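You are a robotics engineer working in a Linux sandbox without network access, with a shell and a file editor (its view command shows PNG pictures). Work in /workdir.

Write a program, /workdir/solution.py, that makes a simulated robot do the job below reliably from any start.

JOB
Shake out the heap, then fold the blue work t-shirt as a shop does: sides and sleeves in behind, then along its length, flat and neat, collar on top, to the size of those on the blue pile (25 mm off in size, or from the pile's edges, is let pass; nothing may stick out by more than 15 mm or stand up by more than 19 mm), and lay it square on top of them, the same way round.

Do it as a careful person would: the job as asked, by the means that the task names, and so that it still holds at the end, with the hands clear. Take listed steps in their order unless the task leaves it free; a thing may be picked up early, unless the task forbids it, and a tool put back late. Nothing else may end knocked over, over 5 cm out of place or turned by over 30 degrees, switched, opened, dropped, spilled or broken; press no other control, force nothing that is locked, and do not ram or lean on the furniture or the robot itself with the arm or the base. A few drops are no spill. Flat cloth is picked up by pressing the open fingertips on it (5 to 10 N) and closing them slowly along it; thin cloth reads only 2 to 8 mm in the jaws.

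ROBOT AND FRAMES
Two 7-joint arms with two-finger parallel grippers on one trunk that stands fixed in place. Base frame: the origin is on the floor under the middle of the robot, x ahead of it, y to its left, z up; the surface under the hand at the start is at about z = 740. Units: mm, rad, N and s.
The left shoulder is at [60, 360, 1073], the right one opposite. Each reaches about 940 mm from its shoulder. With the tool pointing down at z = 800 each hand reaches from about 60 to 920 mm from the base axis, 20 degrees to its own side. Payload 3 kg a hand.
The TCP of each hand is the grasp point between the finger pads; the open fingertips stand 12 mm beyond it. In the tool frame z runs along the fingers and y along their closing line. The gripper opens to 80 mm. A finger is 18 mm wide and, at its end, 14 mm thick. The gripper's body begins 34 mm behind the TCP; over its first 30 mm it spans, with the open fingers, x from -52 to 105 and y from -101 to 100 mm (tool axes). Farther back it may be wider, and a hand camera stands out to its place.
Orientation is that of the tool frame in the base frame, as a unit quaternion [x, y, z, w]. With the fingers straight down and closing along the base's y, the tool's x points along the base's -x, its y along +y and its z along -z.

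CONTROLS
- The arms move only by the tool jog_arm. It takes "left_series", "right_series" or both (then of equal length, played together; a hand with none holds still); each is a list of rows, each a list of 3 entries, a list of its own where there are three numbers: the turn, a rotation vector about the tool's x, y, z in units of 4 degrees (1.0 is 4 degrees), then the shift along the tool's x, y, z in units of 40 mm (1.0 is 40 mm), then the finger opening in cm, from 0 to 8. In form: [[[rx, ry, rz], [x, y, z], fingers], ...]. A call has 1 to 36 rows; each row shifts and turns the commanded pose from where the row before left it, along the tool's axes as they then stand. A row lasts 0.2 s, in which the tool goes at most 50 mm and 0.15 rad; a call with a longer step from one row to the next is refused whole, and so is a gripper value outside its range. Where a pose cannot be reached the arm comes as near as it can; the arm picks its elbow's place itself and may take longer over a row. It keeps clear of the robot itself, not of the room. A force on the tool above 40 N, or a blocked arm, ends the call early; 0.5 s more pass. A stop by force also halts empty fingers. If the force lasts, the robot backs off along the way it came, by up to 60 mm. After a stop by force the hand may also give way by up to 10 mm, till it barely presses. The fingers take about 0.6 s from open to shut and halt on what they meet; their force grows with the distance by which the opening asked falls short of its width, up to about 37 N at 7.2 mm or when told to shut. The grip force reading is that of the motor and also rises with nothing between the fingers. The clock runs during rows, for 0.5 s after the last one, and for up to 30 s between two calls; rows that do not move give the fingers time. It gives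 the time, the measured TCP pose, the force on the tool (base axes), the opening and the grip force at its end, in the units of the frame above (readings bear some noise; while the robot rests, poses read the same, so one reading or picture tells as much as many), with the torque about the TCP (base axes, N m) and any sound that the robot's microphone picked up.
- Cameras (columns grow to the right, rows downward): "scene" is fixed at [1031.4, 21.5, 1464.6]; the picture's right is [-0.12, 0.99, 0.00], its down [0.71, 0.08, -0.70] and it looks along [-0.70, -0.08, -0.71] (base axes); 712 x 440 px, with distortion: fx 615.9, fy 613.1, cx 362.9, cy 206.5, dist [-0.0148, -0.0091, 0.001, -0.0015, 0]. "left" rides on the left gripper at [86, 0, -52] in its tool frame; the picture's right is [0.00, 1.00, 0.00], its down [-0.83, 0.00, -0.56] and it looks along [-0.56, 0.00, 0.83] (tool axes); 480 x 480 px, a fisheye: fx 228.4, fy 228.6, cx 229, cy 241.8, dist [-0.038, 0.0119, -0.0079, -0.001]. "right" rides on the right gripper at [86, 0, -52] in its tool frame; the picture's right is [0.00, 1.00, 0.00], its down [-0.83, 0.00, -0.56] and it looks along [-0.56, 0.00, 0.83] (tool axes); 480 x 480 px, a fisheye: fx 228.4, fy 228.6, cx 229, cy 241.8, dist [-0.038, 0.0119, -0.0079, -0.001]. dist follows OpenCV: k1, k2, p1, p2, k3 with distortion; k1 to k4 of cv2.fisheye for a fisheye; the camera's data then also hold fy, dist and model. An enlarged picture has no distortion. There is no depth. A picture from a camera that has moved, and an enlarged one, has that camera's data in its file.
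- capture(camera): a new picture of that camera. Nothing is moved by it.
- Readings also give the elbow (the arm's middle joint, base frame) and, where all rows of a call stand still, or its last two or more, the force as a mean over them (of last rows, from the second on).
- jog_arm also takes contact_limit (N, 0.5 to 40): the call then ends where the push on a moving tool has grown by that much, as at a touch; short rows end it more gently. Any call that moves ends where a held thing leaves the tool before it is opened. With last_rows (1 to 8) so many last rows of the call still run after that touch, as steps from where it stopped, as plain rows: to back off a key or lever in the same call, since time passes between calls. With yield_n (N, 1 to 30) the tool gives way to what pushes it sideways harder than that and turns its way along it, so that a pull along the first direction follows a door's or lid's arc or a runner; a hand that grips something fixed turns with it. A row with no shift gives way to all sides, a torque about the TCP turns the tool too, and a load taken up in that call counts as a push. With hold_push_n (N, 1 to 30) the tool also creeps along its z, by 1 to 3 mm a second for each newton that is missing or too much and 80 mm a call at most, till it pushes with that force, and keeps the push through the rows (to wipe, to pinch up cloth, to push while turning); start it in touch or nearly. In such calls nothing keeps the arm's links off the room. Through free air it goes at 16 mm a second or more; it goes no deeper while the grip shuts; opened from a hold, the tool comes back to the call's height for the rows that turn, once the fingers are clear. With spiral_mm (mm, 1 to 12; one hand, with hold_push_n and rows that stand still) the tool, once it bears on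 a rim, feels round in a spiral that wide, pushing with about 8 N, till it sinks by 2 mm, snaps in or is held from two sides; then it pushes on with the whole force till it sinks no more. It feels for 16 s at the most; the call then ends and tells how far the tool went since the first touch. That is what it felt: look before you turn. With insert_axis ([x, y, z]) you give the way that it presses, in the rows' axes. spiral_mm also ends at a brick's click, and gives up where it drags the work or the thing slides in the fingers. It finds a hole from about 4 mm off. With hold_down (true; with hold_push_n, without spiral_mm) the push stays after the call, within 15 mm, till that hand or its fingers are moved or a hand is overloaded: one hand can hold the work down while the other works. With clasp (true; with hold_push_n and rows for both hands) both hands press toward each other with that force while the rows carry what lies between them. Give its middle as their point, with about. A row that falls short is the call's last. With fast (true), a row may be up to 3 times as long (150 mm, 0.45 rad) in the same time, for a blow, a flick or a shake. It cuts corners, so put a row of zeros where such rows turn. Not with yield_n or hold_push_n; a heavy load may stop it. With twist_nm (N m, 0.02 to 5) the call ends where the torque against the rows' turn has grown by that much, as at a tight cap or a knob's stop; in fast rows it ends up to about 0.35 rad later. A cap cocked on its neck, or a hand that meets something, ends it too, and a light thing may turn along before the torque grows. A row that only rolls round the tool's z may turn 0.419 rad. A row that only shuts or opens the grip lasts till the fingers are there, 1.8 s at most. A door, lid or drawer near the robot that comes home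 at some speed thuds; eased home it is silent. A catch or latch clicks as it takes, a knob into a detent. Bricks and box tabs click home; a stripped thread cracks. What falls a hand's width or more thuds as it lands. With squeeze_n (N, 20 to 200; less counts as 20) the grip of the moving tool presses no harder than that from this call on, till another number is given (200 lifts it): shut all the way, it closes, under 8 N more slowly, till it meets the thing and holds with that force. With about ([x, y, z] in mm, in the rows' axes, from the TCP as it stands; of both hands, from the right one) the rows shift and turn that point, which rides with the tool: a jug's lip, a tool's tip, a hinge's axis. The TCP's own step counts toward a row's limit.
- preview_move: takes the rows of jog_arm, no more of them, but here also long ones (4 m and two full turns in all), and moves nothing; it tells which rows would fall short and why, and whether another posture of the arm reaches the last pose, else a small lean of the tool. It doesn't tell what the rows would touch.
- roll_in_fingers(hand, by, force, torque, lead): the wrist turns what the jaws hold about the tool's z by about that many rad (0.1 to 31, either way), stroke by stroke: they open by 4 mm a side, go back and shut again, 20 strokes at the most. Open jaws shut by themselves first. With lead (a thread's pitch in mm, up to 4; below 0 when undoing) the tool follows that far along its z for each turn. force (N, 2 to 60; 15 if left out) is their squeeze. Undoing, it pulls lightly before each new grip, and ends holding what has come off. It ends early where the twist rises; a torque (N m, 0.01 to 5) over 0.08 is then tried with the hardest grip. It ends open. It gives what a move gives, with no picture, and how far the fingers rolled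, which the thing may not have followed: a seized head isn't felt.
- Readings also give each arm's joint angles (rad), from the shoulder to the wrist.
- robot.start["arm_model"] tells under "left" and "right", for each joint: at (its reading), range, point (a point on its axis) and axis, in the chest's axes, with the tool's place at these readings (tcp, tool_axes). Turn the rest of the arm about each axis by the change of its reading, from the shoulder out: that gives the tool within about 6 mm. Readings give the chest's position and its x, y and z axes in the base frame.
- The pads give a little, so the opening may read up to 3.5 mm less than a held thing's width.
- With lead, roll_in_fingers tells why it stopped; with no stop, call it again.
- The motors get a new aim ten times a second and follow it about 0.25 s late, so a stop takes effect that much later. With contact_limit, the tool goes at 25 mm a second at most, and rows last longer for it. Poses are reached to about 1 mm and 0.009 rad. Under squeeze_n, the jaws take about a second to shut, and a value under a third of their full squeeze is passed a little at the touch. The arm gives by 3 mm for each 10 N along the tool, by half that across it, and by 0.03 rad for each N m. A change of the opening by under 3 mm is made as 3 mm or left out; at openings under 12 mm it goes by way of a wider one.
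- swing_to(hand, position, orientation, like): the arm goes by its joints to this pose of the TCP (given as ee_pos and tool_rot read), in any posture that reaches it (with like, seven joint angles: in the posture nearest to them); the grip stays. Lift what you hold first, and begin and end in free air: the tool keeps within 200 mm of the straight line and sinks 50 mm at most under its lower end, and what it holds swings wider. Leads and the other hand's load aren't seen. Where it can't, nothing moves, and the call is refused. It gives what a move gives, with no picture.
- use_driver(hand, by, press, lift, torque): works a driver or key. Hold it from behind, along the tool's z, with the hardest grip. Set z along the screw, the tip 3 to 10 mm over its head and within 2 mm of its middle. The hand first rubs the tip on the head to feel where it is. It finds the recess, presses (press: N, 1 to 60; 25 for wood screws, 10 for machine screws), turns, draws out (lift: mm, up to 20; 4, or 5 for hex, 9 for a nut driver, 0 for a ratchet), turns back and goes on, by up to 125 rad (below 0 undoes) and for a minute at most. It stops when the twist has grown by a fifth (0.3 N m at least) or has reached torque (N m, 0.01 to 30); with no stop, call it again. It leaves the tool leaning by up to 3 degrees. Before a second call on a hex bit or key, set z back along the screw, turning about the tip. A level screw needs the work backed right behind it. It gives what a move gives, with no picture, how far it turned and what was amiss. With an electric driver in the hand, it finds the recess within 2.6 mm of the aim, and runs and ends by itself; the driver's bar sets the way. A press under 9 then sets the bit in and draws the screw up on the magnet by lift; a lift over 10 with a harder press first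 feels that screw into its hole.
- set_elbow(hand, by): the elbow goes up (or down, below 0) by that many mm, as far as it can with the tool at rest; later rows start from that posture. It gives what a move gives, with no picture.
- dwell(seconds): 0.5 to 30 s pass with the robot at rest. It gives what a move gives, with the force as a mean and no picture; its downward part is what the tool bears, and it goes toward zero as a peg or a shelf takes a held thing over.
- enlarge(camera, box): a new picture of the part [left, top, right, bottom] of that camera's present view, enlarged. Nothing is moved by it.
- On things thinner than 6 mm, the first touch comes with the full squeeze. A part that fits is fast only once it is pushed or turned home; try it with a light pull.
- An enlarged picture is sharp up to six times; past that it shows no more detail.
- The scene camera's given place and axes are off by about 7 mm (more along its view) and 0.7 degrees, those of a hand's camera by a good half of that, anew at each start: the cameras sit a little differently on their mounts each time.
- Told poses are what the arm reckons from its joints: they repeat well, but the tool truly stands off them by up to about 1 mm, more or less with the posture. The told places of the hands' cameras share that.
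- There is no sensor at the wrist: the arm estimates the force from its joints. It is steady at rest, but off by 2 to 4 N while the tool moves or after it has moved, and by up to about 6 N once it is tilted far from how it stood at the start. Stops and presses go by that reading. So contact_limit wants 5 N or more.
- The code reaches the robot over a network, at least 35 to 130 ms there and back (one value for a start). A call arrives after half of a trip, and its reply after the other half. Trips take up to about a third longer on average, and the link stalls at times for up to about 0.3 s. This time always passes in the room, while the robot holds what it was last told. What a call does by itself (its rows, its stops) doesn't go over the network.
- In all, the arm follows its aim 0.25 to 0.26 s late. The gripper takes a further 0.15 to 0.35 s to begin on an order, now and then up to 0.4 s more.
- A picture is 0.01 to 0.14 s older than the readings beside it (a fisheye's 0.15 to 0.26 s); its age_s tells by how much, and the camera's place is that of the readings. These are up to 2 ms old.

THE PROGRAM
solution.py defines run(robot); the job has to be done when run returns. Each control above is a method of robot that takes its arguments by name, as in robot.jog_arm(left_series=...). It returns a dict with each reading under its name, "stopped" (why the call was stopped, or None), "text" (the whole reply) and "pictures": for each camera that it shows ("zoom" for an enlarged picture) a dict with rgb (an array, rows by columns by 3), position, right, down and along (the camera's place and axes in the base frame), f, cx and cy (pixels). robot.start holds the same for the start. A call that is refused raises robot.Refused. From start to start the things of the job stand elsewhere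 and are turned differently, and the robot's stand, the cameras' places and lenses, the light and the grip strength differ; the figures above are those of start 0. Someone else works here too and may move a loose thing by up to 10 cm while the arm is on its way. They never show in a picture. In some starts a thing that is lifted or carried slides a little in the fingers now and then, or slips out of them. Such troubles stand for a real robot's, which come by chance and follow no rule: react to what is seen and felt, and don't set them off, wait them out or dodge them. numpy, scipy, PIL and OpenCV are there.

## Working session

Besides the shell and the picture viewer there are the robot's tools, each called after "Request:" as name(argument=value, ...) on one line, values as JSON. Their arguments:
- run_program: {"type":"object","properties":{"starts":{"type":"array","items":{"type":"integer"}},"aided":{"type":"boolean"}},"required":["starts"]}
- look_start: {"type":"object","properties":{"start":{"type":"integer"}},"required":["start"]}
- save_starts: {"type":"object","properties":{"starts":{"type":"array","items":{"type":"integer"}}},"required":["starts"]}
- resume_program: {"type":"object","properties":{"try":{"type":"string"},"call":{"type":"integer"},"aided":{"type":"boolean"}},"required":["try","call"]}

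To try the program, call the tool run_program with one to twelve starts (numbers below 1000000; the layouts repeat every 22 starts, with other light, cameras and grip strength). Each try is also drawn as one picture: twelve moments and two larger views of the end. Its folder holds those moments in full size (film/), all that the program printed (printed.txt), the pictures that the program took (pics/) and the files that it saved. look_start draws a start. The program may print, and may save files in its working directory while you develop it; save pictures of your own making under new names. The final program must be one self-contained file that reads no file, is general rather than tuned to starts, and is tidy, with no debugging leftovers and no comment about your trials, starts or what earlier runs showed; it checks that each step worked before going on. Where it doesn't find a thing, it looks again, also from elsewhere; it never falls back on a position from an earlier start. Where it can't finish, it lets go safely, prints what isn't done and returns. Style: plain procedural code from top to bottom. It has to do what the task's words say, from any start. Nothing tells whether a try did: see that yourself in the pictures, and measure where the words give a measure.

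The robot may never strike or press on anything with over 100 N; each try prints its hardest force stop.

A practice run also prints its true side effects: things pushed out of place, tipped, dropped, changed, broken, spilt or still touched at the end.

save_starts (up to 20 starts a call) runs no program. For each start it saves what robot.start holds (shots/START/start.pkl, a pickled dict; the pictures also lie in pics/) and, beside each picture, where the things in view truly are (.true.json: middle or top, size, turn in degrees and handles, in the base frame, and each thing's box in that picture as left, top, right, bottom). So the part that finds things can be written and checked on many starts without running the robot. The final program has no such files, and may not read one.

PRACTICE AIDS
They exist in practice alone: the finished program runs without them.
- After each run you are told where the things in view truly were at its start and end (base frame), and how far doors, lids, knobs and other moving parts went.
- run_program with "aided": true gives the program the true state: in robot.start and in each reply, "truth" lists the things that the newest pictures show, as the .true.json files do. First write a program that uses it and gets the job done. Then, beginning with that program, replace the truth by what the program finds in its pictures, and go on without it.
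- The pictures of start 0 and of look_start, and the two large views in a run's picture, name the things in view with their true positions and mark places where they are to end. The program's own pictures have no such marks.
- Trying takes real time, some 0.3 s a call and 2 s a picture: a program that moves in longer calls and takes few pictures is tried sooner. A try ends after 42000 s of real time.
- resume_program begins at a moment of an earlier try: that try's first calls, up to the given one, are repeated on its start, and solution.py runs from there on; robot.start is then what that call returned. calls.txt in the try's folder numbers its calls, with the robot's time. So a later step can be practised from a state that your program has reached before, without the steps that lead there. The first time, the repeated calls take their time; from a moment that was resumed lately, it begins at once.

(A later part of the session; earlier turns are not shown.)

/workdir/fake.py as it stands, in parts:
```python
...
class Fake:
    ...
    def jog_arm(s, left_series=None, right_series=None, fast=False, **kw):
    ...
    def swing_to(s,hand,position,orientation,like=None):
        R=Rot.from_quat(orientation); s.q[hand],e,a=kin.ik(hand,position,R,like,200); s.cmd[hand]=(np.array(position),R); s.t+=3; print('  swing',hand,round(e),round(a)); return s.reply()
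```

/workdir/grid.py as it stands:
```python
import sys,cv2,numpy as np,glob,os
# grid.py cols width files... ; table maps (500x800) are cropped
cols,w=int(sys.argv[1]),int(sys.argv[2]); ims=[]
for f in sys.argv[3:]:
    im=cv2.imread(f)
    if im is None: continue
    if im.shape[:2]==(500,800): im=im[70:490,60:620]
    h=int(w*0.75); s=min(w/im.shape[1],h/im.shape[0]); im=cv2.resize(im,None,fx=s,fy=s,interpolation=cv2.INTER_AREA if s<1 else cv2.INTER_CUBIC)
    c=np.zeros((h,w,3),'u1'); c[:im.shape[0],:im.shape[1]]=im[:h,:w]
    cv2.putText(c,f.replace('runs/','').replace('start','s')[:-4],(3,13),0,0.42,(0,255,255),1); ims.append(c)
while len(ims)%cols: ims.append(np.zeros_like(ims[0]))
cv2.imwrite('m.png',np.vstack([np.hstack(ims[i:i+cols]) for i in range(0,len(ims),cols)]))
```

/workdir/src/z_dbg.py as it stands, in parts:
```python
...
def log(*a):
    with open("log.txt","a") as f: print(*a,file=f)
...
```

```bash
cd /workdir && for s in 0 2 5 3; do echo "start $s"; python3 - <<E
import re
L=open('runs/011_start$s/log.txt').read().split('\n'); last=0; out=[]
for i,l in enumerate(L):
    m=re.match(r'   jog t=([\d.]+) rows=(\d+)',l)
    if m:
        t=float(m[1]); n=int(m[2]); ex=t-last-0.2*n-0.5
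        if ex>0.8: out.append(f"t={t} rows={n} extra={ex:.1f} w={re.findall(r'w=([0-9.]+)',l)}")
        last=t
print('\n'.join(out))
E
done; python3 -c "
import pickle;st=pickle.load(open('/workdir/shots/0/start.pkl','rb'));print(st['arm_model']['right']['range'],st['arm_model']['right']['axis'])"; cat runs/011_start3/calls.txt | sed -n 6,14p | cut -c1-200
```

```text
start 0
t=11.4 rows=5 extra=1.8 w=['5.9']
start 2
t=15.7 rows=4 extra=6.1 w=['7.2']
t=37.4 rows=4 extra=6.9 w=['7.4']
t=58.0 rows=4 extra=6.3 w=['4.9']
t=87.1 rows=4 extra=6.6 w=['4.0', '4.7']
t=102.7 rows=3 extra=4.9 w=['29.9', '30.4']
t=109.8 rows=8 extra=1.2 w=['44.8', '45.2']
t=122.9 rows=4 extra=10.6 w=['4.1', '3.2']
t=126.6 rows=11 extra=1.0 w=['4.1', '3.1']
t=138.1 rows=13 extra=2.9 w=['51.7', '49.7']
t=140.2 rows=3 extra=1.0 w=['49.5', '49.9']
t=147.9 rows=4 extra=6.4 w=['7.0', '5.0']
t=163.8 rows=3 extra=4.9 w=['24.5', '24.3']
start 5
t=13.6 rows=8 extra=2.5 w=['4.4']
t=24.9 rows=19 extra=0.9 w=['4.4', '79.9']
t=41.2 rows=8 extra=11.3 w=['4.1']
t=46.8 rows=21 extra=0.9 w=['4.1', '4.4']
t=50.7 rows=4 extra=0.9 w=['55.1']
t=59.8 rows=8 extra=2.1 w=['3.7']
t=62.9 rows=8 extra=1.0 w=['3.4', '4.1']
t=66.5 rows=1 extra=0.9 w=['3.4', '4.1']
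t=89.8 rows=8 extra=1.9 w=['3.4', '3.7']
t=115.3 rows=8 extra=5.7 w=['3.7', '7.1']
t=128.9 rows=13 extra=2.5 w=['49.6', '50.0']
t=138.0 rows=8 extra=5.8 w=['2.0', '4.1']
start 3
t=14.2 rows=5 extra=4.8 w=['6.1']
t=25.4 rows=19 extra=0.9 w=['6.1', '80.0']
t=27.6 rows=4 extra=0.9 w=['49.9']
t=31.9 rows=5 extra=1.6 w=['3.8']
t=44.8 rows=5 extra=1.0 w=['50.2']
t=52.3 rows=5 extra=4.8 w=['4.2']
t=55.3 rows=8 extra=0.9 w=['4.2', '3.8']
t=75.2 rows=7 extra=1.1 w=['49.9', '49.9']
t=82.7 rows=5 extra=4.9 w=['3.8', '3.8']
t=94.7 rows=3 extra=1.3 w=['29.8', '29.8']
t=108.4 rows=5 extra=4.8 w=['4.8', '3.2']
t=117.4 rows=3 extra=4.9 w=['23.7', '24.3']
t=125.8 rows=13 extra=1.9 w=['52.8', '52.8']
t=135.1 rows=5 extra=4.9 w=['4.5', '3.8']
t=146.5 rows=25 extra=1.5 w=['4.5', '3.8']
[[-2.86234, 2.86234], [-1.72788, 1.72788], [-2.86234, 2.86234], [0.10472, 3.03687], [-2.86234, 2.86234], [-0.57596, 3.12414], [-3.64774, 2.07694]] [[0.0, 0.0, 1.0], [-0.0865, 0.9963, 0.0], [0.1075, 0.0093, 0.9942], [-0.1738, 0.9847, 0.0095], [0.8717, 0.1584, -0.4638], [-0.1787, 0.9839, 0.0001], [0.0003, 0.0001, -1.0]]
6 5.1 s jog_arm
7 6.7 s jog_arm
8 7.9 s jog_arm
9 14.2 s jog_arm
10 20.2 s jog_arm
11 25.4 s jog_arm
12 25.4 s capture
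13 27.6 s jog_arm
14 28.8 s jog_arm
```

```bash
cd /workdir && cp -r src old/src017 && cat > src/a_core.py <<'E'
"""Shakes out a heaped t-shirt, folds it as a shop does and lays it on the pile.

The shirt is opened by its ends, laid face down with its collar to the right, and folded on the table.
Only the right hand reaches the pile, so the board under the pile is drawn to where both hands can lay
the shirt on it, and is then pushed back to its place.
"""
import cv2
import numpy as np
from scipy import ndimage, optimize
from scipy.spatial.transform import Rotation

HANDS = ("left", "right")
SHOULDER = {"left": np.array([60.0, 360.0, 1073.0]), "right": np.array([60.0, -360.0, 1073.0])}
TABLE = 740.0
TIP = 12.0                                  # the fingertips stand this far beyond the TCP
MAP_X, MAP_Y, CELL = 1150.0, 500.0, 2.0     # far left corner and cell of the table map
MAP_SHAPE = (500, 850)
XY = np.array([MAP_X, MAP_Y], np.float32) - CELL * np.moveaxis(np.indices(MAP_SHAPE, dtype=np.float32), 0, -1)

state = {}


class Setback(Exception):
    """A step did not work out."""


def require(condition, problem):
    if not condition:
        raise Setback(problem)


def vec(*values):
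    return np.array(values, float)


def unit(v):
    return np.asarray(v, float) / np.linalg.norm(v)


def heading(v):
    return float(np.degrees(np.arctan2(v[1], v[0])))


def turned(v, degrees):
    c, s = np.cos(np.radians(degrees)), np.sin(np.radians(degrees))
    return np.asarray(v, float) @ np.array([[c, s], [-s, c]])


def near_angle(angle, wanted, period=360.0):
    return (angle - wanted + period / 2) % period - period / 2 + wanted


def reach(hand, xy):
    return np.linalg.norm(np.asarray(xy) - SHOULDER[hand][:2], axis=-1)


# ---------------------------------------------------------------- motion
# A hand's goal is (x, y, height of the fingertips over the table, yaw, pitch, opening, roll).
# At yaw 0 the camera is on the robot's side of the fingers and they close along y; a positive
# pitch points the fingers away from the camera, a positive roll to its left.

def tilt_of(hand, goal):
    """The way that the fingers point off the vertical, and the part of it that the arm's reach asks for."""
    x, y, height, yaw, pitch, _, roll = (*goal, 0, 0)[:7]
    tilt = turned(np.radians([pitch, roll]), yaw)
    offset = vec(x, y, TABLE + TIP + height) - SHOULDER[hand]
    outward = unit(offset[:2])
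    leans = np.radians(np.arange(-50, 100, 0.25))
    total = leans + tilt @ outward
    wrist = np.hypot(np.hypot(*offset[:2]) - 207 * np.sin(total) - 88 * np.cos(total),
                     offset[2] + 207 * np.cos(total) - 88 * np.sin(total))
    lean = leans[np.argmin(np.abs(leans) + 0.1 * np.abs(wrist - np.clip(wrist, 250, 695)))]
    return tilt + lean * outward, lean


def tool_pose(hand, goal):
    tilt = tilt_of(hand, goal)[0]
    upright = Rotation.from_euler("z", goal[3], degrees=True) * Rotation.from_quat([0, 1, 0, 0])
    return vec(goal[0], goal[1], TABLE + TIP + goal[2]), Rotation.from_rotvec([tilt[1], -tilt[0], 0]) * upright


def measured(hand):
    reply = state["reply"]
    return np.array(reply[hand + "_ee_pos"], float), Rotation.from_quat(reply[hand + "_tool_rot"])


def width(hand):
    return state["reply"][hand + "_grip_width"]


def place(hand):
    return state["goal"][hand][:3].copy()


def holds(hand):
    return state["goal"][hand][5] == 0 and width(hand) > 0.8


def take_up(hand):
    """Goes on from where the hand really is."""
    position, orientation = state["pose"][hand] = measured(hand)
    goal = state["goal"][hand]
    goal[:3] = position - [0, 0, TABLE + TIP]
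    goal[3] += (orientation * tool_pose(hand, goal)[1].inv()).as_rotvec(degrees=True)[2]


def begin(robot):
    state.update(robot=robot, reply=robot.start, pose={}, goal={})
    for hand in HANDS:
        state["goal"][hand] = vec(0, 0, 0, 0, 0, min(width(hand), 80) if width(hand) > 22 else 0, 0)
        take_up(hand)


def play(paths, **options):
    """Runs each hand through its list of (goal, position, orientation), one to a row."""
    for first in range(0, len(next(iter(paths.values()))), 36):
        series = {}
        for hand, path in paths.items():
            rows = series[hand + "_series"] = []
            for goal, position, orientation in path[first:first + 36]:
                back = state["pose"][hand][1].inv()
                rows.append([((back * orientation).as_rotvec(degrees=True) / 4).tolist(),
                             (back.apply(position - state["pose"][hand][0]) / 40).tolist(),
                             float(np.clip(goal[5] / 10, 0, 8))])
                state["pose"][hand], state["goal"][hand] = (position, orientation), goal.copy()
        try:
            state["reply"] = state["robot"].jog_arm(**series, **options)
            dbg_reply(paths)
            problem = state["reply"]["stopped"]
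        except state["robot"].Refused as refusal:
            problem = f"a move was refused ({refusal})"
        for hand in paths:
            (position, orientation), (wanted, wanted_orientation) = measured(hand), state["pose"][hand]
            if np.linalg.norm(position - wanted) > 22 or (orientation.inv() * wanted_orientation).magnitude() > 0.15:
                problem = problem or f"the {hand} hand did not get to where it was sent"
        for hand in paths:
            if problem:
                take_up(hand)
            elif place(hand)[2] > 65:
                state["pose"][hand] = measured(hand)
        require(not problem, problem)


def leg(starts, ends, speed):
    """The rows that take the hands together from one goal to the next; the speed is in mm a second."""
    slip = {h: (starts[h][2] * tool_pose(h, starts[h][0])[1].inv()).as_rotvec() for h in ends}

    def at(hand, t):
        goal = starts[hand][0] + t * (ends[hand] - starts[hand][0])
        position, orientation = tool_pose(hand, goal)
        return goal, position, Rotation.from_rotvec((1 - t) * slip[hand]) * orientation

    times = np.linspace(0, 1, 21)
    effort = np.full(20, 1e-6)
    for hand in ends:
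        _, positions, orientations = zip(*(at(hand, t) for t in times))
        orientations = Rotation.concatenate(orientations)
        effort = np.maximum.reduce([effort, np.linalg.norm(np.diff(positions, axis=0), axis=1) / (0.2 * speed),
                                    (orientations[:-1].inv() * orientations[1:]).magnitude() / min(speed / 1000, 0.27)])
    total = np.r_[0, np.cumsum(effort)]
    count = max(1, int(np.ceil(total[-1] - 0.01)))
    return {h: [at(h, t) for t in np.interp(np.arange(1, count + 1) / count * total[-1], total, times)] for h in ends}


def route(speed, rest=0, after=None, **goals):
    """Rows through each hand's list of goals; what a goal leaves out or gives as None stays as it is."""
    goals = {h: g if isinstance(g, list) else [g] for h, g in goals.items()}
    paths = after or {h: [] for h in goals}
    for k in range(max(len(g) for g in goals.values())):
        starts = {h: paths[h][-1] if paths[h] else (state["goal"][h], *state["pose"][h]) for h in goals}
        ends = {}
        for hand, goal in goals.items():
            given = tuple(goal[min(k, len(goal) - 1)]) + (None,) * 7
            ends[hand] = vec(*(old if new is None else new for old, new in zip(starts[hand][0], given)))
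        for hand, rows in leg(starts, ends, speed).items():
            paths[hand] += rows
    return {h: path + path[-1:] * rest for h, path in paths.items()}


def through(speed, rest, after, *stations):
    """Rows through stations that each give a goal for both hands."""
    return route(speed, rest, after, **{h: [station[h] for station in stations] for h in HANDS})


def move(speed, rest=0, **goals):
    play(route(speed, rest, **goals), fast=True)


def carry(paths):
    """Plays the rows, and makes sure that no hand has lost its cloth on the way."""
    holding = [hand for hand in paths if state["goal"][hand][5] == 0]
    play(paths, fast=True)
    require(all(holds(hand) for hand in holding), "the shirt slipped from the fingers")


def press(hands, force, openings):
    """Pushes down with the force, while the fingers go through the openings."""
    rows = [[[0, 0, 0], [0, 0, 0], float(opening) / 10] for opening in openings]
    state["reply"] = state["robot"].jog_arm(**{hand + "_series": rows for hand in hands}, hold_push_n=force)
    dbg_reply({hand: [] for hand in hands})
    for hand in hands:
        state["goal"][hand][5] = openings[-1]
        take_up(hand)


def hover(opening, height, **spots):
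    """Holds the open fingertips over each hand's (xy, yaw, roll), pitched so that the arm needs no other lean."""
    goals = {}
    for hand, (xy, yaw, roll) in spots.items():
        pitch = min(range(-18, 19, 2), key=lambda p: np.degrees(abs(tilt_of(hand, (*xy, 0, yaw, p, 0, roll))[1]))
                    + 0.3 * abs(p))
        tilt = tilt_of(hand, (*xy, 0, yaw, pitch, 0, roll))[0]
        goals[hand] = (*(xy - TIP * tilt), height, yaw, pitch, opening, roll)
    return goals


def pinch(opening, thickness, above=70.0, feel=3, **spots):
    """Presses the open fingertips on the cloth at each hand's (xy, yaw, roll) and closes them along it."""
    goals = hover(opening, thickness + above, **spots)
    for _ in range(2):
        rows = route(500, **{h: [goals[h], (None, None, thickness + 25)] for h in spots})
        play(route(90, 0, rows, **{h: (None, None, thickness + 3) for h in spots}), fast=True)
        press(spots, 10, [opening] * feel + list(np.linspace(opening, 0, 5)[1:]) + [0])
        if state["reply"]["stopped"] or max(width(h) for h in spots) > 20:
            press(spots, 10, [0, 0, 0])
        dbg("pinched")
        spots = [hand for hand in spots if not holds(hand)]
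        if not spots:
            return
        move(200, **{hand: (None, None, thickness + 40) for hand in spots})
    raise Setback("the fingers caught no cloth")


def let_go(opening=30.0, rise=90.0, **slides):
    """Opens the fingers a little and draws them off the cloth, first sideways and then up."""
    for _ in range(3):
        play({h: [(np.r_[state["goal"][h][:5], opening, state["goal"][h][6]], state["pose"][h][0] + [0, 0, lift],
                   state["pose"][h][1]) for lift in (0.6, 0, 0.6, 0)] for h in slides})
        if min(width(hand) for hand in slides) > opening - 8:
            break
    rows = route(150, **{h: place(h) + [*slide, 4] for h, slide in slides.items()})
    play(route(400, 0, rows, **{h: place(h) + [*slide, rise] for h, slide in slides.items()}), fast=True)


def untwist(hand, goal):
    """Swings a free hand to a goal if its arm has wound itself up about the shoulder."""
    angles = state["reply"][hand + "_joint angles"]
    if abs(angles[0] - angles[2]) < 2.0:
        return
    position, orientation = tool_pose(hand, goal)
    mirror = -1 if hand == "left" else 1
    turn = mirror * np.radians(heading(position - SHOULDER[hand]))
    try:
        state["reply"] = state["robot"].swing_to(
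            hand=hand, position=position.tolist(), orientation=orientation.as_quat().tolist(),
            like=[0.7 * turn, 0.3, 0.3 * turn, 1.8, 0.0, 1.0, float(turn - mirror * np.radians(goal[3]))])
    except state["robot"].Refused as refusal:
        dbg("swing refused " + str(refusal))
        return
    state["goal"][hand][[3, 4, 6]] = goal[3], goal[4], 0
    take_up(hand)
    dbg_reply({hand: []})


# ---------------------------------------------------------------- pictures

def capture(camera):
    return state["robot"].capture(camera=camera)["pictures"][camera]


def sample(picture, points):
    """A hand camera's colours at a grid of points, and which of them it sees clear of the fingers."""
    d = (np.asarray(points) - picture["position"]).astype(np.float32)
    x, y, z = (d @ np.asarray(picture[axis], np.float32) for axis in ("right", "down", "along"))
    k = [float(c) for c in picture["dist"]]
    r = np.hypot(x, y) + 1e-6
    t = np.arctan2(r, z)
    t2 = t * t
    scale = t * (1 + t2 * (k[0] + t2 * (k[1] + t2 * (k[2] + t2 * k[3])))) / r
    u = picture["cx"] + picture["f"] * scale * x
    v = picture["cy"] + picture["fy"] * scale * y
    rows, columns = picture["rgb"].shape[:2]
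    seen = (t < 1.0) & (u >= 0) & (v >= 0) & (u <= columns - 1) & (v <= rows - 1)
    seen &= y < z * np.where(np.abs(x) < 0.27 * z, 0.5, 0.25)
    rgb = cv2.remap(picture["rgb"], u.astype(np.float32), v.astype(np.float32), cv2.INTER_LINEAR)
    rgb[~seen] = 0
    return rgb, seen


def at_height(xy, height):
    return np.concatenate([xy, np.full(xy.shape[:-1] + (1,), TABLE + height, np.float32)], -1)


def from_above(picture, height):
    """The picture laid onto the plane that high over the table."""
    return sample(picture, at_height(XY, height))


def look(height=350.0, **spots):
    """Holds each hand's camera over its spot and takes a picture."""
    goals = {h: (max(xy[0], 300) + 95, xy[1], height, 0, -12, 80, 0) for h, xy in spots.items()}
    for hand, goal in goals.items():
        untwist(hand, goal)
    move(500, rest=2, **goals)
    pictures = {hand: capture(hand) for hand in spots}
    dbg_keep(pictures)
    return pictures


def blueness(rgb):
    soft = cv2.GaussianBlur(rgb.astype(np.float32), (0, 0), 0.8)
    return (soft[..., 2] - soft[..., 0]) / (soft[..., 2] + soft[..., 0] + 12)


def tidy(mask, size=3):
    return ndimage.binary_fill_holes(cv2.morphologyEx(mask.astype(np.uint8), cv2.MORPH_OPEN, np.ones((size, size))))


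def largest(mask):
    count, labels, stats, _ = cv2.connectedComponentsWithStats(mask.astype(np.uint8), connectivity=4)
    if count < 2:
        return np.zeros(mask.shape, bool)
    return labels == 1 + np.argmax(stats[1:, cv2.CC_STAT_AREA])


def rim_of(mask, seen):
    """The points of a patch's rim that are in plain view, and the share of the rim that they make up."""
    rim = max(cv2.findContours(mask.astype(np.uint8), cv2.RETR_EXTERNAL, cv2.CHAIN_APPROX_NONE)[0], key=len)[:, 0]
    plain = cv2.erode(seen.astype(np.uint8), np.ones((7, 7)))[rim[:, 1], rim[:, 0]] > 0
    return XY[rim[plain, 1], rim[plain, 0]].astype(float), plain.mean()


def shirt_in(picture, height=4.0):
    """A view from above, the cells that show the shirt, and the points of its rim that are in plain view."""
    view, seen = from_above(picture, height)
    seen &= XY[..., 1] > state["pile_left"]
    mask = largest(tidy((blueness(view) > 0.15) & seen))
    require(mask.sum() > 400, "the shirt is not in view")
    rim = rim_of(mask, seen)[0]
    require(len(rim) > 30, "the shirt's rim is not in view")
    return view, mask, rim


def tip_of(points, scores, depth=45.0):
    """The end of a patch of cloth that scores best, and the way that it points."""
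    end = points[np.argmax(scores)]
    end = points[(scores > scores.max() - 4) & (np.linalg.norm(points - end, axis=1) < depth)].mean(0)
    near = points[np.linalg.norm(points - end, axis=1) < depth]
    return end, unit(end - near.mean(0) + 1e-6)
E
cat > src/b_survey.py <<'E'


# ---------------------------------------------------------------- the table and the pile

PILE_TOP, BOARD_TOP = 47.0, 8.0


def woodiness(rgb):
    soft = cv2.GaussianBlur(rgb.astype(np.float32), (0, 0), 1.0)
    return (soft[..., 1] - soft[..., 2]) / (soft[..., 1] + soft[..., 2] + 12)


def table_in(picture, spot):
    """The cells that have the colour of the table top at the spot."""
    view = from_above(picture, 0)[0]
    tone, light = woodiness(view), cv2.GaussianBlur(view[..., 1], (0, 0), 1.5)
    here = np.linalg.norm(XY - spot, axis=-1) < 60
    return largest(tidy((tone > 0.6 * np.median(tone[here])) & (light > 0.45 * np.median(light[here])), 5))


def pile_in(picture, spot, height):
    """The middle, the yaw and the (length, width) of the blue pile near the spot, if all of it is in view."""
    view, seen = from_above(picture, height - 6)
    mask = largest(tidy((blueness(view) > 0.25) & seen & (np.abs(XY[..., 1] - spot[1]) < 330)
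                        & (XY[..., 1] < state.get("pile_bound", 0)), 5))
    if mask.sum() * CELL ** 2 < 50000:
        return None
    rim, share = rim_of(mask, seen)
    if share < 0.9:
        return None
    yaws = np.arange(-40, 40, 0.25)
    yaw = yaws[np.argmin([np.ptp(np.percentile(turned(rim, -a)[:, 1], [12, 88])) for a in yaws])]
    along, across = turned(rim, -yaw).T
    sides = [np.median(across[side * (across - across.mean()) > 0.4 * np.ptp(across)]) for side in (-1, 1)]
    ends = np.percentile(along, [3, 99.5])
    dbg_img("pile", view, mask)
    return turned([ends.mean(), np.mean(sides)], yaw), float(yaw), vec(np.ptp(ends), np.ptp(sides)) + CELL


def find_pile(spot, height=PILE_TOP):
    """Looks for the pile until it is seen from straight above."""
    for offset in ((0, 0), (0, -150), (0, 150), (120, 0)):
        aim = spot + offset
        for _ in range(3):
            pile = pile_in(look(height + 290, right=aim - [30, 0])["right"], aim, height)
            if pile is None:
                break
            if np.linalg.norm(pile[0] - aim) < 50:
                dbg("pile", centre=pile[0], yaw=pile[1], size=pile[2], true=thing("folded") + thing("board"))
                return pile
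            aim = pile[0]
    raise Setback("the pile was not found")


def board_edge(centre, yaw):
    """The board's left edge beside the pile's middle: a point on it, and the board's yaw."""
    side = turned([0, 1], yaw)
    picture = look(230, right=centre + 165 * side - [30, 0])["right"]
    steps = np.stack(np.meshgrid(np.arange(-120, 121.0), np.arange(135, 200.0), indexing="ij"), -1)
    grid = centre + turned(steps, yaw)
    tone = woodiness(sample(picture, at_height(grid, BOARD_TOP))[0])
    wood = tone > 0.4 * np.median(tone[:, -8:])
    point, along = fit_line(grid[np.arange(len(grid)), np.argmax(wood, axis=1)])
    require(145 < (point - centre) @ side < 190, "the board's edge was not found")
    dbg("edge", off=(point - centre) @ side, point=point, yaw=near_angle(heading(along), yaw, 180))
    return point, near_angle(heading(along), yaw, 180)


def survey():
    """Finds the table's near and left edges, and the pile."""
    pictures = look(390, left=(400, 120), right=(450, -720))
    pile = pile_in(pictures["right"], (450, -720), PILE_TOP)
    centre, yaw, size = find_pile(vec(480, -720) if pile is None else pile[0])
    state.update(pile=centre, pile_yaw=yaw, pile_size=size)
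    mark_pile(centre, yaw)
    wood = table_in(pictures["right"], vec(centre[0] - 60, state["pile_left"] + 120))
    columns = np.nonzero((XY[0, :, 1] < -250) & (XY[0, :, 1] > -900) & wood.any(0))[0]
    require(len(columns) > 50, "the table's near edge was not found")
    state["near"] = float(np.percentile([XY[wood[:, c], c, 0].min() for c in columns], 30))
    wood = table_in(pictures["left"], vec(centre[0] - 120, max(state["pile_left"] + 120, -380)))
    rows = np.nonzero((abs(XY[:, 0, 0] - state["near"] - 120) < 110) & wood.any(1))[0]
    require(len(rows) > 30, "the table's left end was not found")
    state["left"] = float(np.percentile([XY[r, wood[r], 1].max() for r in rows], 75))
    dbg("survey", near=state["near"], left=state["left"], pile_left=state["pile_left"])


def mark_pile(centre, yaw):
    """Notes how far to the left the pile stands, so that it is not taken for the shirt."""
    length, breadth = state["pile_size"]
    state["pile_left"] = centre[1] + breadth / 2 + length / 2 * abs(np.sin(np.radians(yaw))) + 22


# ---------------------------------------------------------------- the shirt's shape

# One side of the flat shirt, from the collar to the side seam: (out from the middle, up from the hem).
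SIDE = np.array([(74, 665), (94, 649), (205, 610), (290, 567), (362, 510), (278, 396), (230, 405), (230, 300)], float)
HALF_BODY, LENGTH = 230.0, 678.0
CUFF_WAY = unit((114, -84))


def side_points(sign):
    lengths = np.r_[0, np.cumsum(np.linalg.norm(np.diff(SIDE, axis=0), axis=1))]
    along = np.arange(0, lengths[-1], 10.0)
    return np.stack([sign * np.interp(along, lengths, SIDE[:, 0]), np.interp(along, lengths, SIDE[:, 1])], -1)


def on_table(fit, points):
    """Where points of the flat shirt lie; a fit is the middle of the hem and the heading of the collar."""
    return fit[:2] + turned(points, fit[2] - 90)


def fit_side(rim, sign, expected, spread=50):
    """Lays the shoulder and sleeve over the rim; sign is 1 for the side to the right, looking to the collar.

    Gives the fit and its mean miss in mm."""
    blank = np.ones(MAP_SHAPE, np.uint8)
    blank[np.round((MAP_X - rim[:, 0]) / CELL).astype(int), np.round((MAP_Y - rim[:, 1]) / CELL).astype(int)] = 0
    distance = CELL * cv2.distanceTransform(blank, cv2.DIST_L2, 5)

    def misses(points):
        cells = [(MAP_X - points[..., 0]) / CELL, (MAP_Y - points[..., 1]) / CELL]
        return np.minimum(ndimage.map_coordinates(distance, cells, order=1, cval=30), 30)

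    model, armpit = side_points(sign), SIDE[6] * [sign, 1]
    trials = []
    for angle in np.arange(expected - spread, expected + spread + 1, 3.0):
        origins = rim[::4] - turned(armpit, angle - 90)
        scores = misses(origins[:, None] + turned(model[::2], angle - 90)).mean(1)
        trials.append((scores.min(), *origins[np.argmin(scores)], angle))
    centre = model.mean(0)

    def as_fit(p):
        return np.r_[p[:2] - turned(centre, p[2] - 90), p[2]]

    first = np.array(min(trials)[1:])
    first[:2] = on_table(first, centre)
    best = optimize.minimize(lambda p: misses(on_table(as_fit(p), model)).mean(), first, method="Nelder-Mead",
                             options={"initial_simplex": first + np.vstack([np.zeros(3), np.diag([5, 5, 2])]),
                                      "xatol": 0.2, "fatol": 0.02})
    return as_fit(best.x), float(best.fun)


def fit_line(points):
    """A point on the straight edge that most of the points lie on, and its direction."""
    dx, dy, x, y = cv2.fitLine(points.astype(np.float32), cv2.DIST_HUBER, 3, 0.01, 0.01).ravel()
    return vec(x, y), vec(dx, dy)


def corner_of(rim, way):
    scores = rim @ unit(way)
    return rim[scores > scores.max() - 2].mean(0)


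def look_along(middle, height=4.0):
    """A view of the whole shirt, its cells and its rim; each half is as the nearer hand sees it."""
    pictures = look(left=middle + [0, 170], right=middle - [0, 170])
    (left_view, left_mask, left_rim), (view, mask, rim) = (shirt_in(pictures[hand], height) for hand in HANDS)
    left_half = XY[..., 1] > middle[1]
    return (np.where(left_half[..., None], left_view, view), np.where(left_half, left_mask, mask),
            np.vstack([left_rim[left_rim[:, 1] > middle[1]], rim[rim[:, 1] <= middle[1]]]))


def shows_print(view, mask):
    """Whether the light print on the chest is to be seen."""
    inner = cv2.erode(mask.astype(np.uint8), np.ones((13, 13))) > 0
    red = cv2.GaussianBlur(view[..., 0].astype(np.float32), (0, 0), 0.8)[inner]
    dbg("print", area=float((red > 1.6 * np.median(red) + 12).sum() * CELL ** 2))
    return (red > 1.6 * np.median(red) + 12).sum() * CELL ** 2 > 500
E
cat > src/c_unfold.py <<'E'


# ---------------------------------------------------------------- shaking out

def within_grasp(points):
    """Which points lie on the table where the right hand can pinch."""
    x, y = np.moveaxis(points, -1, 0)
    return ((x > max(state["near"] + 15, 295)) & (y < state["left"] - 5) & (y > state["pile_left"] + 25)
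            & (reach("right", points) < 810))


def find_end():
    """An end of the shirt and the way that it points: a sleeve if one lies open, else what stands out most."""
    middle = vec(state["near"] + 260, state["left"] - 190)
    for offset in ((0, 0), (0, -250), (150, 0), (-120, 100)):
        try:
            view, mask, rim = shirt_in(look(330, right=middle + offset - [40, 0])["right"], 8)
            break
        except Setback:
            continue
    else:
        raise Setback("the shirt was not found")
    seen_from, middle = middle + offset, XY[mask].mean(0)
    if np.linalg.norm(middle - seen_from) > 90:
        view, mask, rim = shirt_in(look(330, right=np.minimum(middle - [40, 0], [620, 150]))["right"], 8)
    for sign in (1, -1):
        fit, miss = fit_side(rim, sign, 0, 180)
        cuff = on_table(fit, (340 * sign, 480))
        dbg("sleeve?", fit=fit, miss=miss)
        if miss < 7 and within_grasp(cuff):
            dbg_img("sleeve", view, mask, [cuff], [on_table(fit, side_points(sign))])
            return cuff, turned(CUFF_WAY * [sign, 1], fit[2] - 90)
    points = XY[mask].astype(float)
    require(within_grasp(points).any(), "the shirt is out of reach")
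    end, outward = tip_of(points, np.linalg.norm(points - points.mean(0), axis=1) - 1e4 * ~within_grasp(points))
    dbg_img("heap", view, mask, [end])
    return end, outward


def take_end():
    """Pinches an end of the shirt with the right hand, once a close look shows that it is still there."""
    move(500, left=[(None, None, max(place("left")[2], 300)), (450, 480, 300, -60, 0, 80, 0)])
    for _ in range(3):
        end, outward = find_end()
        spot = (end - 22 * outward, np.clip(near_angle(heading(-outward), 70), -60, 200), 0)
        move(500, rest=1, **hover(60, 160, right=spot))
        view, mask, rim = shirt_in(capture("right"), 8)
        dbg_img("close", view, mask, [end]); dbg("close", off=np.linalg.norm(rim - end, axis=1).min())
        if np.linalg.norm(rim - end, axis=1).min() < 14 and mask[np.linalg.norm(XY - spot[0], axis=-1) < 6].all():
            break
    pinch(60, 16, 144, feel=7, right=spot)


def hold_by_diagonal():
    """Shakes the shirt out from one end and takes the end that then hangs lowest in the left hand."""
    take_end()
    x, left = max(state["near"] + 170, 500), state["left"]
    y = min(left - 170, 40)
    rows = route(520, right=[(x, y - 50, 340, 20, 0), (x, y, 890, 40)])
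    rows = route(700, 1, rows, right=[(x, y, 790), (x, y, 890)] * 2)
    carry(route(300, 2, rows, right=(x, left - 130, 790)))
    dbg("hang")
    carry(route(300, 1, right=[(x, left - 150, 720), (x, left - 450, 560, 60), (x, left - 690, 470, 80)],
                left=[(None,), (None,), (x + 60, left - 110, 290, -60, -12)]))
    view, mask, _ = shirt_in(capture("left"), 5)
    points = XY[mask].astype(float)
    end, outward = tip_of(points, points[:, 1])
    dbg_img("tail", view, mask, [end]); dbg("tail", end=end, out=outward)
    require(end[0] > state["near"] + 20 and end[1] < left, "the shirt's end did not come to lie on the table")
    pinch(50, 6, feel=4, left=(end - 20 * outward, np.clip(near_angle(heading(-outward), -90), -150, -30), 0))


def hold_by_side():
    """Drags the diagonal over the table, so that a shoulder lies flat, and moves the right hand to it."""
    x, y = max(state["near"] + 80, 410), state["left"] + 10
    rows = route(450, 2, left=[(x + 60, place("left")[1] + 120, 290, -90, 0), (x, y, 550, -90, 25)],
                 right=[(x + 60, y - 680, 550, 80), (x, y - 645, 550, 90, 25)])
    carry(route(350, 0, rows, left=[(x, y, 470), (x + 300, y, 220, -90, 10), (x + 310, y - 30, 220)],
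                right=[(x, y - 645, 470), (x + 300, y - 645, 220, 90, 10), (x + 330, y - 590, 60, 60, 0)]))
    let_go(55, 150, right=(0, 0))
    view, mask, rim = shirt_in(look(290, right=(x + 70, y - 370))["right"])
    fit, miss = fit_side(rim, 1, -125)
    spot = on_table(fit, (138, 615))
    dbg_img("third", view, mask, [spot], [on_table(fit, side_points(1))]); dbg("third", fit=fit, miss=miss)
    require(miss < 12 and within_grasp(spot), "no shoulder came to lie flat")
    pinch(50, 2, right=(spot, near_angle(fit[2] + 180, 60), 0))


def tauten():
    """Draws the hands apart until the cloth between them begins to pull."""
    for _ in range(3):
        pull = (state["reply"]["right_force"][1] - state["reply"]["left_force"][1]) / 2
        dbg("span", span=place("left")[1] - place("right")[1], pull=pull)
        if pull > 2.5:
            break
        carry(route(80, right=place("right") - [0, 16, 0]))
    return place("left")[1] - place("right")[1] - 5


def lay_sideways(span, yaw):
    """Hangs the shirt from its side, shakes it and drags it down onto the table toward the robot.

    A span of None is felt for; the yaw is that of the right hand. Gives the middle of the shirt."""
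    end = max(state["near"] + 25, 320)
    far = min(end + 540, 885, state["near"] + 535)      # short of the shelf on the wall
    y = min(state["left"] - 45, (state["left"] + state["pile_left"] + 640) / 2)
    x = end + 240

    def both(x, height, spread):
        return {"left": (x, y, height, -90, 0), "right": (x, y - spread, height, yaw, 0)}

    if span is None:
        carry(through(450, 0, None, both(x, 400, 440), both(x, 600, 530)))
        span, rows = tauten(), None
    else:
        rows = through(350, 0, None, both(x + 30, 300, span), both(x, 600, span))
    rows = through(700, 1, rows, *[both(x, 510, span), both(x, 600, span)] * 2)
    rows = through(300, 1, rows, both(far - 60, 540, span), both(far, 515, span))
    carry(through(250, 0, rows, both(far - 10, (far - end) / 1.12, span), both(end, 14 if yaw < 0 else 30, span)))
    dbg("laid")
    let_go(left=(0, 20 if yaw < 0 else 0), right=(0, -25))
    return vec(end + 230, y - 310)


def hold_by_fold_line(view, rim):
    """Takes the shirt at both ends of the line on which its far side is to be folded."""
    fit, miss = fit_side(rim, -1, -90, 30)
    up = turned([1, 0], fit[2])
    out = turned(up, 90)
    line = state["pile_size"][1] / 2 + 8
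    shoulder = on_table(fit, (-line, np.interp(line, *SIDE[:3].T) - 17))
    corner = corner_of(rim, out - up)
    edge = rim[(np.abs((rim - corner) @ out + HALF_BODY - line) < 12) & ((rim - corner) @ up < 120)]
    dbg_img("open", view, None, [shoulder, corner], [on_table(fit, side_points(-1))]); dbg("open", fit=fit, miss=miss, corner=turned(corner - fit[:2], 90 - fit[2]))
    require(miss < 12 and len(edge) and np.linalg.norm(corner - on_table(fit, (-HALF_BODY, 0))) < 110,
            "the shirt did not come to lie open")
    hem = edge.mean(0) + 15 * up
    yaw = heading(shoulder - hem)
    dbg("line", span=np.linalg.norm(shoulder - hem))
    require(550 < np.linalg.norm(shoulder - hem) < 640, "the shirt does not lie flat")
    pinch(50, 2, left=(hem, yaw, 0), right=(shoulder, yaw, 0))
    return max(np.linalg.norm(shoulder - hem), 603)


def spread_face_down():
    """From the heap to the shirt lying face down, collar to the right, with its near side folded in."""
    hold_by_diagonal()
    hold_by_side()
    middle = lay_sideways(None, 90)
    view, mask, rim = look_along(middle)
    for _ in range(1 if shows_print(view, mask) else 2):    # each round turns the shirt over
        middle = lay_sideways(hold_by_fold_line(view, rim), -90)
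        view, mask, rim = look_along(middle)
    require(not shows_print(view, mask), "the shirt lies face up")
    return view, rim
E
cat > src/d_fold.py <<'E'


# ---------------------------------------------------------------- folding

def crease_of(rim):
    """The near edge of the shirt: a point on it, the way to the collar and the way across."""
    near = [rim[np.abs(rim[:, 1] - y) < 5] for y in np.arange(rim[:, 1].min() + 70, rim[:, 1].max() - 40, 10)]
    near = [points[np.argmin(points[:, 0])] for points in near if len(points)]
    require(len(near) > 10, "the shirt has no straight edge")
    point, up = fit_line(np.array(near))
    up = -up * np.sign(up[1])
    return point, up, turned(up, 90)


def fold_far_side(view, rim):
    """Folds the far side and its sleeve over the back of the shirt; gives the middle of the strip."""
    fit, miss = fit_side(rim, -1, -90, 30)
    crease, up, out = crease_of(rim)
    breadth = state["pile_size"][1]
    corner = corner_of(rim, out - up) + 14 * (up - out)
    sleeve = on_table(fit, (-338, 503))
    sleeve -= np.clip(reach("right", sleeve) - 770, 0, 40) * out
    dbg_img("facedown", view, None, [sleeve, corner, crease], [on_table(fit, side_points(-1))]); dbg("facedown", fit=fit, miss=miss, hemwidth=(corner - crease) @ out + 14, armpit=(on_table(fit, SIDE[6] * [-1, 1]) - crease) @ out, crease=crease, up=heading(up))
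    require(miss < 12 and abs((corner - crease) @ out + 14 - HALF_BODY - breadth / 2) < 45,
            "the near side was not folded in straight")
    pinch(45, 2, left=(corner, heading(up), 0), right=(sleeve, heading(-up), 0))
    goals = {}
    for hand, spot in (("left", corner), ("right", sleeve)):
        start = (spot - crease) @ out
        end = 2 * breadth - start + 47      # the fingers gather some cloth, and the fold takes some
        rise = (start - end) / 2
        goals[hand] = [(*(spot + share * (end - start) * out), height) for share, height in
                       ((0.2, 0.55 * rise), (0.5, 0.85 * rise), (0.8, 0.55 * rise + 8), (1, 18))]
    carry(route(220, **goals))
    let_go(24, left=-35 * out, right=-35 * out)
    return vec(crease[0] + breadth / 2, (rim[:, 1].min() + rim[:, 1].max()) / 2)


def strip_frame(rim):
    """The frame of a folded strip, its rim as (along, across) in that frame, and its widths from hem to collar."""
    crease, up, out = crease_of(rim)
    along, across = (rim - crease) @ up, (rim - crease) @ out
    stations = np.linspace(along.min() + 30, along.max() - 65, 8)
    return (crease, up, out), along, across, np.array([np.ptp(across[np.abs(along - a) < 10]) for a in stations])


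def shoulder_in(picture, way, bound):
    """The corner of the strip that lies farthest that way, among the part to the right of the bound."""
    view, mask, rim = shirt_in(picture, 8)
    require((rim[:, 1] < bound).any(), "the collar is not in view")
    dbg_img("aim", view, mask, [corner_of(rim[rim[:, 1] < bound], way)])
    return corner_of(rim[rim[:, 1] < bound], way)


def fold_length(middle, collar_y):
    """Draws the strip by its hem until the collar is at collar_y, and lays the hem over onto the shoulders."""
    view, _, rim = look_along(middle + [30, 0], 7)
    (crease, up, out), along, across, widths = strip_frame(rim)
    length, breadth = state["pile_size"]
    spots = {}
    for hand, side in (("left", 26), ("right", widths[0] - 26)):
        edge = along[np.abs(across - side) < 8].min()
        spots[hand] = (crease + side * out + (edge + 15) * up, heading(out), -6)
    dbg_img("strip", view, None, [s[0] for s in spots.values()]); dbg("strip", widths=widths, length=np.ptp(along), crease=crease, up=heading(up))
    require(np.abs(widths - breadth).max() < 45 and abs(np.ptp(along) - LENGTH) < 50,
            "the sides were not folded in straight")
    span = np.linalg.norm(spots["left"][0] - spots["right"][0])
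    start = (spots["left"][0] + spots["right"][0]) / 2
    x = max((crease + along.max() * up + widths[-1] / 2 * out)[0], state["near"] + breadth / 2)

    def both(xy, height, yaw=0.0, roll=0.0):
        return {hand: (*(xy + turned([side * span / 2, 0], yaw)), height, yaw, 0, 0, roll)
                for hand, side in (("left", -1), ("right", 1))}

    pinch(50, 5, **spots)
    limit = SHOULDER["right"][1] + np.sqrt(835 ** 2 - (x + span / 2 - SHOULDER["right"][0]) ** 2)
    y = min(collar_y + 440, limit)
    height = 330 + collar_y + 440 - y
    carry(through(250, 1, None, both(start, 40, heading(out)), both((start + [x, y]) / 2, 0.6 * height),
                  both(vec(x, y), height)))
    for _ in range(3):
        view, mask, rim = shirt_in(capture("left"), 8)
        short = collar_y - rim[:, 1].min()
        dbg_img("drawn", view, mask); dbg("drawn", short=short, y=y, height=height)
        if short < 8 or height > 440:
            break
        step = min(short, limit - y)
        y, height = y + step, min(height + short - step, 450)
        carry(through(200, 1, None, both(vec(x, y), height)))
    top = collar_y - short
    carry(through(250, 1, None, both(vec(x, top + length + 10), 270), both(vec(x, top + 230), 190)))
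    near = shoulder_in(capture("left"), (-1, -0.6), top + 130)
    far = shoulder_in(capture("right"), (1, -0.6), top + 130)
    dbg("aim", near=near, far=far, top=top)
    require(abs(np.linalg.norm(far - near) - breadth) < 50, "the shoulders were not found")
    yaw = float(np.clip(heading(far - near), -8, 8))
    back = turned([0, 1], yaw)
    end = (near + far) / 2 + 42 * back
    carry(through(160, 0, None, both(end + 70 * back, 120, yaw, 5), both(end + 15 * back, 55, yaw, 10),
                  both(end, 24, yaw, 13)))
    let_go(30, left=-45 * back, right=-45 * back)
    dbg("folded")
    return end + 100 * back


def measure_packet(middle):
    """The spots on the shoulders of the folded shirt, its yaw, its length from them and the y of its collar."""
    move(500, right=[(None, None, 200), (560, -480, 300, 0, 0, 80, 0)])
    view, mask, rim = shirt_in(look(300, left=middle - [30, 20])["left"], 14)
    (crease, up, out), along, across, widths = strip_frame(rim)
    size = vec(np.ptp(along), np.median(widths))
    spots, ends = {}, []
    for hand, side in (("left", 30), ("right", widths[-1] - 30)):
        line = along[np.abs(across - side) < 6]
        spots[hand] = crease + side * out + (line.max() - 23) * up
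        ends.append(np.ptp(line))
    dbg_img("packet", view, mask, spots.values()); dbg("packet", size=size, widths=widths, ends=np.array(ends), up=heading(up))
    require(np.abs(size - state["pile_size"]).max() < 45, "the folded shirt has the wrong size")
    return spots, heading(out), np.mean(ends), rim[:, 1].min()
E
cat > src/e_pile.py <<'E'


# ---------------------------------------------------------------- onto the pile

BOARD_GAP = 198.0       # from the pile's middle to the folded shirt, with room for the hands


def pile_station(y):
    """Where the pile's middle goes for that y: somewhat nearer to the robot, as far as a push can undo."""
    x, home_y = state["pile"]
    return vec(max(x - 0.25 * (y - home_y), min(x, 475)), y)


def pile_station_y():
    """How far to the left the pile has to come for the left hand to reach its far left corner."""
    corner = turned([125, 110], state["pile_yaw"])
    least = next(y for y in np.arange(state["pile"][1], 0, 4.0) if reach("left", pile_station(y) + corner) < 830)
    return float(np.clip(state["left"] - state["pile_size"][0] - BOARD_GAP, least, least + 25))


def draw_board(goal):
    """Presses two fingertips on the board's left margin and draws it until the pile's middle is at the goal."""
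    centre, yaw, _ = find_pile(state["pile"])
    edge, board_yaw = board_edge(centre, yaw)
    state["board_home"] = edge, board_yaw
    state["pile"] = centre
    for _ in range(3):
        spot = edge - 4 * turned([0, 1], board_yaw)
        rows = route(500, right=[(*spot, 130, board_yaw - 90, 0, 80, 0), (None, None, 35)])
        play(route(80, 0, rows, right=(None, None, BOARD_TOP + 2)), fast=True)
        state["board_at"] = goal
        press(["right"], 18, [80] * 3)
        play(route(150, 1, right=tuple(spot + goal - centre)), hold_push_n=18)
        take_up("right")
        move(300, right=(None, None, 150))
        centre, yaw, _ = find_pile(goal)
        state["board_at"] = centre
        mark_pile(centre, yaw)
        if np.linalg.norm(centre - goal) < 25:
            return centre, yaw
        edge, board_yaw = board_edge(centre, yaw)
    raise Setback("the board does not follow the hand")


def return_board(height):
    """Pushes the board back by its left edge to where it stood."""
    home, home_yaw = state["board_home"]
    for _ in range(3):
        centre, yaw, _ = find_pile(state["board_at"], height)
        edge, board_yaw = board_edge(centre, yaw)
        state["board_at"] = centre
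        mark_pile(centre, yaw)
        if (edge - home)[1] < 15:
            break
        along = turned([1, 0], board_yaw)
        way = unit(home - edge)
        offset = float(np.clip(160 * way @ along, -45, 45))      # the push goes through the board's middle
        start = edge - offset * along + turned([0, 12], board_yaw)
        end = home + turned([-offset, 12], home_yaw)
        rows = route(500, right=[(*(start - 22 * way), 170, board_yaw - 90, 17, 80, 0), (None, None, 70)])
        play(rows, fast=True)
        rows = route(120, right=[(None, None, 15), (None, None, 3), tuple(start)])
        state["board_at"] = state["pile"]
        play(route(150, 1, rows, right=(*end, 3, home_yaw - 90)))
        move(300, right=[tuple(end - 25 * way), (None, None, 190)])
    require(np.linalg.norm(edge - home) < 40 and abs(board_yaw - home_yaw) < 15, "the board is not back in its place")
    del state["board_at"]


def lay_on_pile(spots, yaw, hang, centre, pile_yaw):
    """Lifts the folded shirt by its shoulders, turns its front to the robot and lays it away over the pile."""
    span = np.linalg.norm(spots["left"] - spots["right"])
    start = (spots["left"] + spots["right"]) / 2

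    def both(xy, height, yaw, roll=0.0):
        return {hand: (*(xy + turned([side * span / 2, 0], yaw)), height, yaw, 0, 0, roll)
                for hand, side in (("left", -1), ("right", 1))}

    pinch(64, 7, 110, **{hand: (spot, yaw, 11) for hand, spot in spots.items()})
    back, up, across = turned([0, 1], yaw), turned([1, 0], pile_yaw), pile_yaw - 90
    fold = centre - state["pile_size"][0] / 2 * up
    hang -= 48      # the part that the fingers have gathered
    clear = hang + PILE_TOP + 45
    carry(through(200, 1, None, both(start + 20 * back, 100, yaw), both(start + 80 * back, 230, yaw - 10),
                  both(start + 120 * back, clear, yaw - 35), both((start + fold) / 2 + [0, 40], clear, across + 15),
                  both(fold, clear, across)))
    dbg_watch("over")
    end = fold + hang * up
    carry(through(120, 0, None, both(fold, PILE_TOP + hang, across), both(fold + 0.3 * hang * up, PILE_TOP + 0.88 * hang, across),
                  both(fold + 0.6 * hang * up, PILE_TOP + 0.63 * hang, across), both(end - 50 * up, PILE_TOP + 100, across, -5),
                  both(end - 12 * up, PILE_TOP + 45, across, -10), both(end, PILE_TOP + 14, across, -15)))
    dbg("down")
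    let_go(30, 120, left=45 * up, right=45 * up)
    move(500, left=(480, 250, 330, 0, 0, 80, 0))
E
cat > src/f_run.py <<'E'


# ---------------------------------------------------------------- the job

def put_down():
    """Lowers whatever the hands hold onto the free part of the table, lets go and draws them clear."""
    for hand in HANDS:
        take_up(hand)
    holding = [hand for hand in HANDS if holds(hand)]
    if holding and max(place(hand)[2] for hand in holding) > 120:
        middle = vec(state["near"] + 230, (state["left"] + state["pile_left"]) / 2)
        spread = {"left": 140, "right": -140} if len(holding) == 2 else {holding[0]: 0}
        free = {h: (None, None, 300) for h in HANDS if h not in holding}
        if free:
            move(400, **{h: [goal, (450, SHOULDER[h][1] * 1.3, 300, 0, 0, 80, 0)] for h, goal in free.items()})
        move(300, **{h: [(*(middle + [0, spread[h]]), max(place(h)[2], 250)), (None, None, 110)] for h in holding})
    let_go(60, 30, left=(0, 0), right=(0, 0))
    move(400, **{hand: (None, None, max(place(hand)[2], 260)) for hand in HANDS})


def attempt():
    """Does the whole job once, from the shirt as it lies."""
    middle = fold_far_side(*spread_face_down())
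    station_y = pile_station_y()
    spots, yaw, hang, collar_y = measure_packet(fold_length(middle, station_y + BOARD_GAP))
    state["pile_bound"] = collar_y - 15
    dbg_views("packet", "left", (spots["left"] + spots["right"]) / 2 + [0, 100])
    move(500, left=(480, 300, 330, 0, 0, 80, 0))
    centre, pile_yaw = draw_board(pile_station(min(collar_y - BOARD_GAP, station_y + 25)))
    lay_on_pile(spots, yaw, hang, centre, pile_yaw)
    dbg_views("pile", "right", centre, pile_yaw)
    return_board(PILE_TOP + 30)


def run(robot):
    begin(robot)
    survey()
    for _ in range(DBG["attempts"]):
        try:
            attempt()
            break
        except Setback as setback:
            print("Starting again:", setback)
            dbg("!! setback " + str(setback), "scene")
            put_down()
    move(400, **{hand: (480, SHOULDER[hand][1], 330, 0, 0, 80, 0) for hand in HANDS})
    dbg("end", true=thing("folded") + thing("board"))
E
cat > src/z_dbg.py <<'E'
import time, pickle
DBG={"t0":time.time(),"n":0,"k":0,"attempts":1}
def log(*a):
    with open("log.txt","a") as f: print(*a,file=f)
def truth():
    for t in state["reply"].get("truth", []):
        if t["name"].startswith("blue work"): DBG["truth"]=t
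    return DBG.get("truth")
def thing(name):
    return [(ints(t["centre"]),t["yaw"]+90) for t in state["reply"].get("truth",[]) if name in t["name"]]
def ints(v): return np.round(np.asarray(v,float)).astype(int).tolist()
def dbg_keep(pictures):
    DBG["k"]+=1; pickle.dump((pictures,{k:v for k,v in state.items() if k not in ("robot","reply")},state["reply"].get("truth")),open(f"k{DBG['k']:02d}.pkl","wb"))
def dbg_reply(paths):
    r=state["reply"]; s=f"   jog t={r['time']:.1f} rows={len(next(iter(paths.values())))}"
    for h in paths:
        p,R=state["pose"][h]; q,Q=measured(h)
        s+=f" | {h[0]} {ints(q)} err={ints(q-p)} {np.degrees((R.inv()*Q).magnitude()):.1f}deg F={ints(r[h+'_force'])} w={width(h)} q={np.round(r[h+'_joint angles'],1).tolist()}"
    extra=[l for l in r["text"].split("\n") if l and not l.startswith(("time","left_","right_","chest","left joints","right joints")) and "so far" not in l]
    log(s, "!! "+r["stopped"] if r["stopped"] else "", *["!! "+e for e in extra if e!=r["stopped"]])
def dbg(tag,*cams, **kw):
    r=state["reply"]; t=truth()
    log(f"[{tag}] t={r['time']:.1f} wall={time.time()-DBG['t0']:.0f}", *[f"{k}={np.round(np.asarray(v,float),1).tolist() if isinstance(v,(np.ndarray,float,np.floating)) else v}" for k,v in kw.items()], *([ "own",ints(t["own_corners"]),"neck",ints(t["neck"]),"top",t["top_z"],"open",t["lies_open"]] if t else []))
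    for c in cams: dbg_img(tag.split()[-1]+"_"+c, capture(c)["rgb"])
def dbg_watch(tag): dbg(tag,"scene")
def dbg_views(tag,hand,c,yaw=None,h=240):
    P=[]
    for dx,dy in ((60,100),(60,0),(60,-100),(150,0),(-10,0)):
        move(600,rest=2,**{hand:(c[0]+dx,c[1]+dy,h,0,-12,80,0)}); P.append(capture(hand))
    pickle.dump((P,c,state["reply"].get("truth")),open(f"views_{tag}.pkl","wb")); dbg("views",true=thing("folded"))
def dbg_img(tag,rgb,mask=None,pts=(),lines=()):
    im=np.ascontiguousarray(rgb[...,::-1]); DBG["n"]+=1
    px=lambda p:(int(round((MAP_Y-p[1])/CELL)),int(round((MAP_X-p[0])/CELL)))
    if mask is not None: cv2.drawContours(im,cv2.findContours(mask.astype("u1"),cv2.RETR_EXTERNAL,cv2.CHAIN_APPROX_NONE)[0],-1,(0,255,0),1)
    for p in pts: cv2.circle(im,px(p),3,(0,0,255),-1)
    for l in lines: cv2.polylines(im,[np.array([px(p) for p in l])],False,(0,255,255),1)
    cv2.imwrite(f"d{DBG['n']:02d}_{tag}.png",im)
E
cat > build.sh <<'E'
#!/bin/bash
cat src/[a-x]_*.py src/z_dbg.py exp.py > solution.py && python3 -m py_compile solution.py && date
E
sed -i 's/if im.shape\[:2\]==(500,800): im=im\[70:490,60:620\]/if im.shape[0]==500 and im.shape[1] in (800,850): im=im[70:490,60:620] if "pile" not in f else im[70:490,280:840]/' grid.py
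cat > exp.py <<'E'
def run(robot):
    begin(robot); survey()
    move(500, left=(480, 300, 330, 0, 0, 80, 0))
    state["pile_bound"]=-270
    y=min(pile_station_y(),-480); log("station",pile_station_y(),pile_station(pile_station_y()),"goal",pile_station(y))
    draw_board(pile_station(y))
    return_board(PILE_TOP)
    dbg("end", true=thing("folded") + thing("board"))
E
./build.sh && python3 - <<'E'
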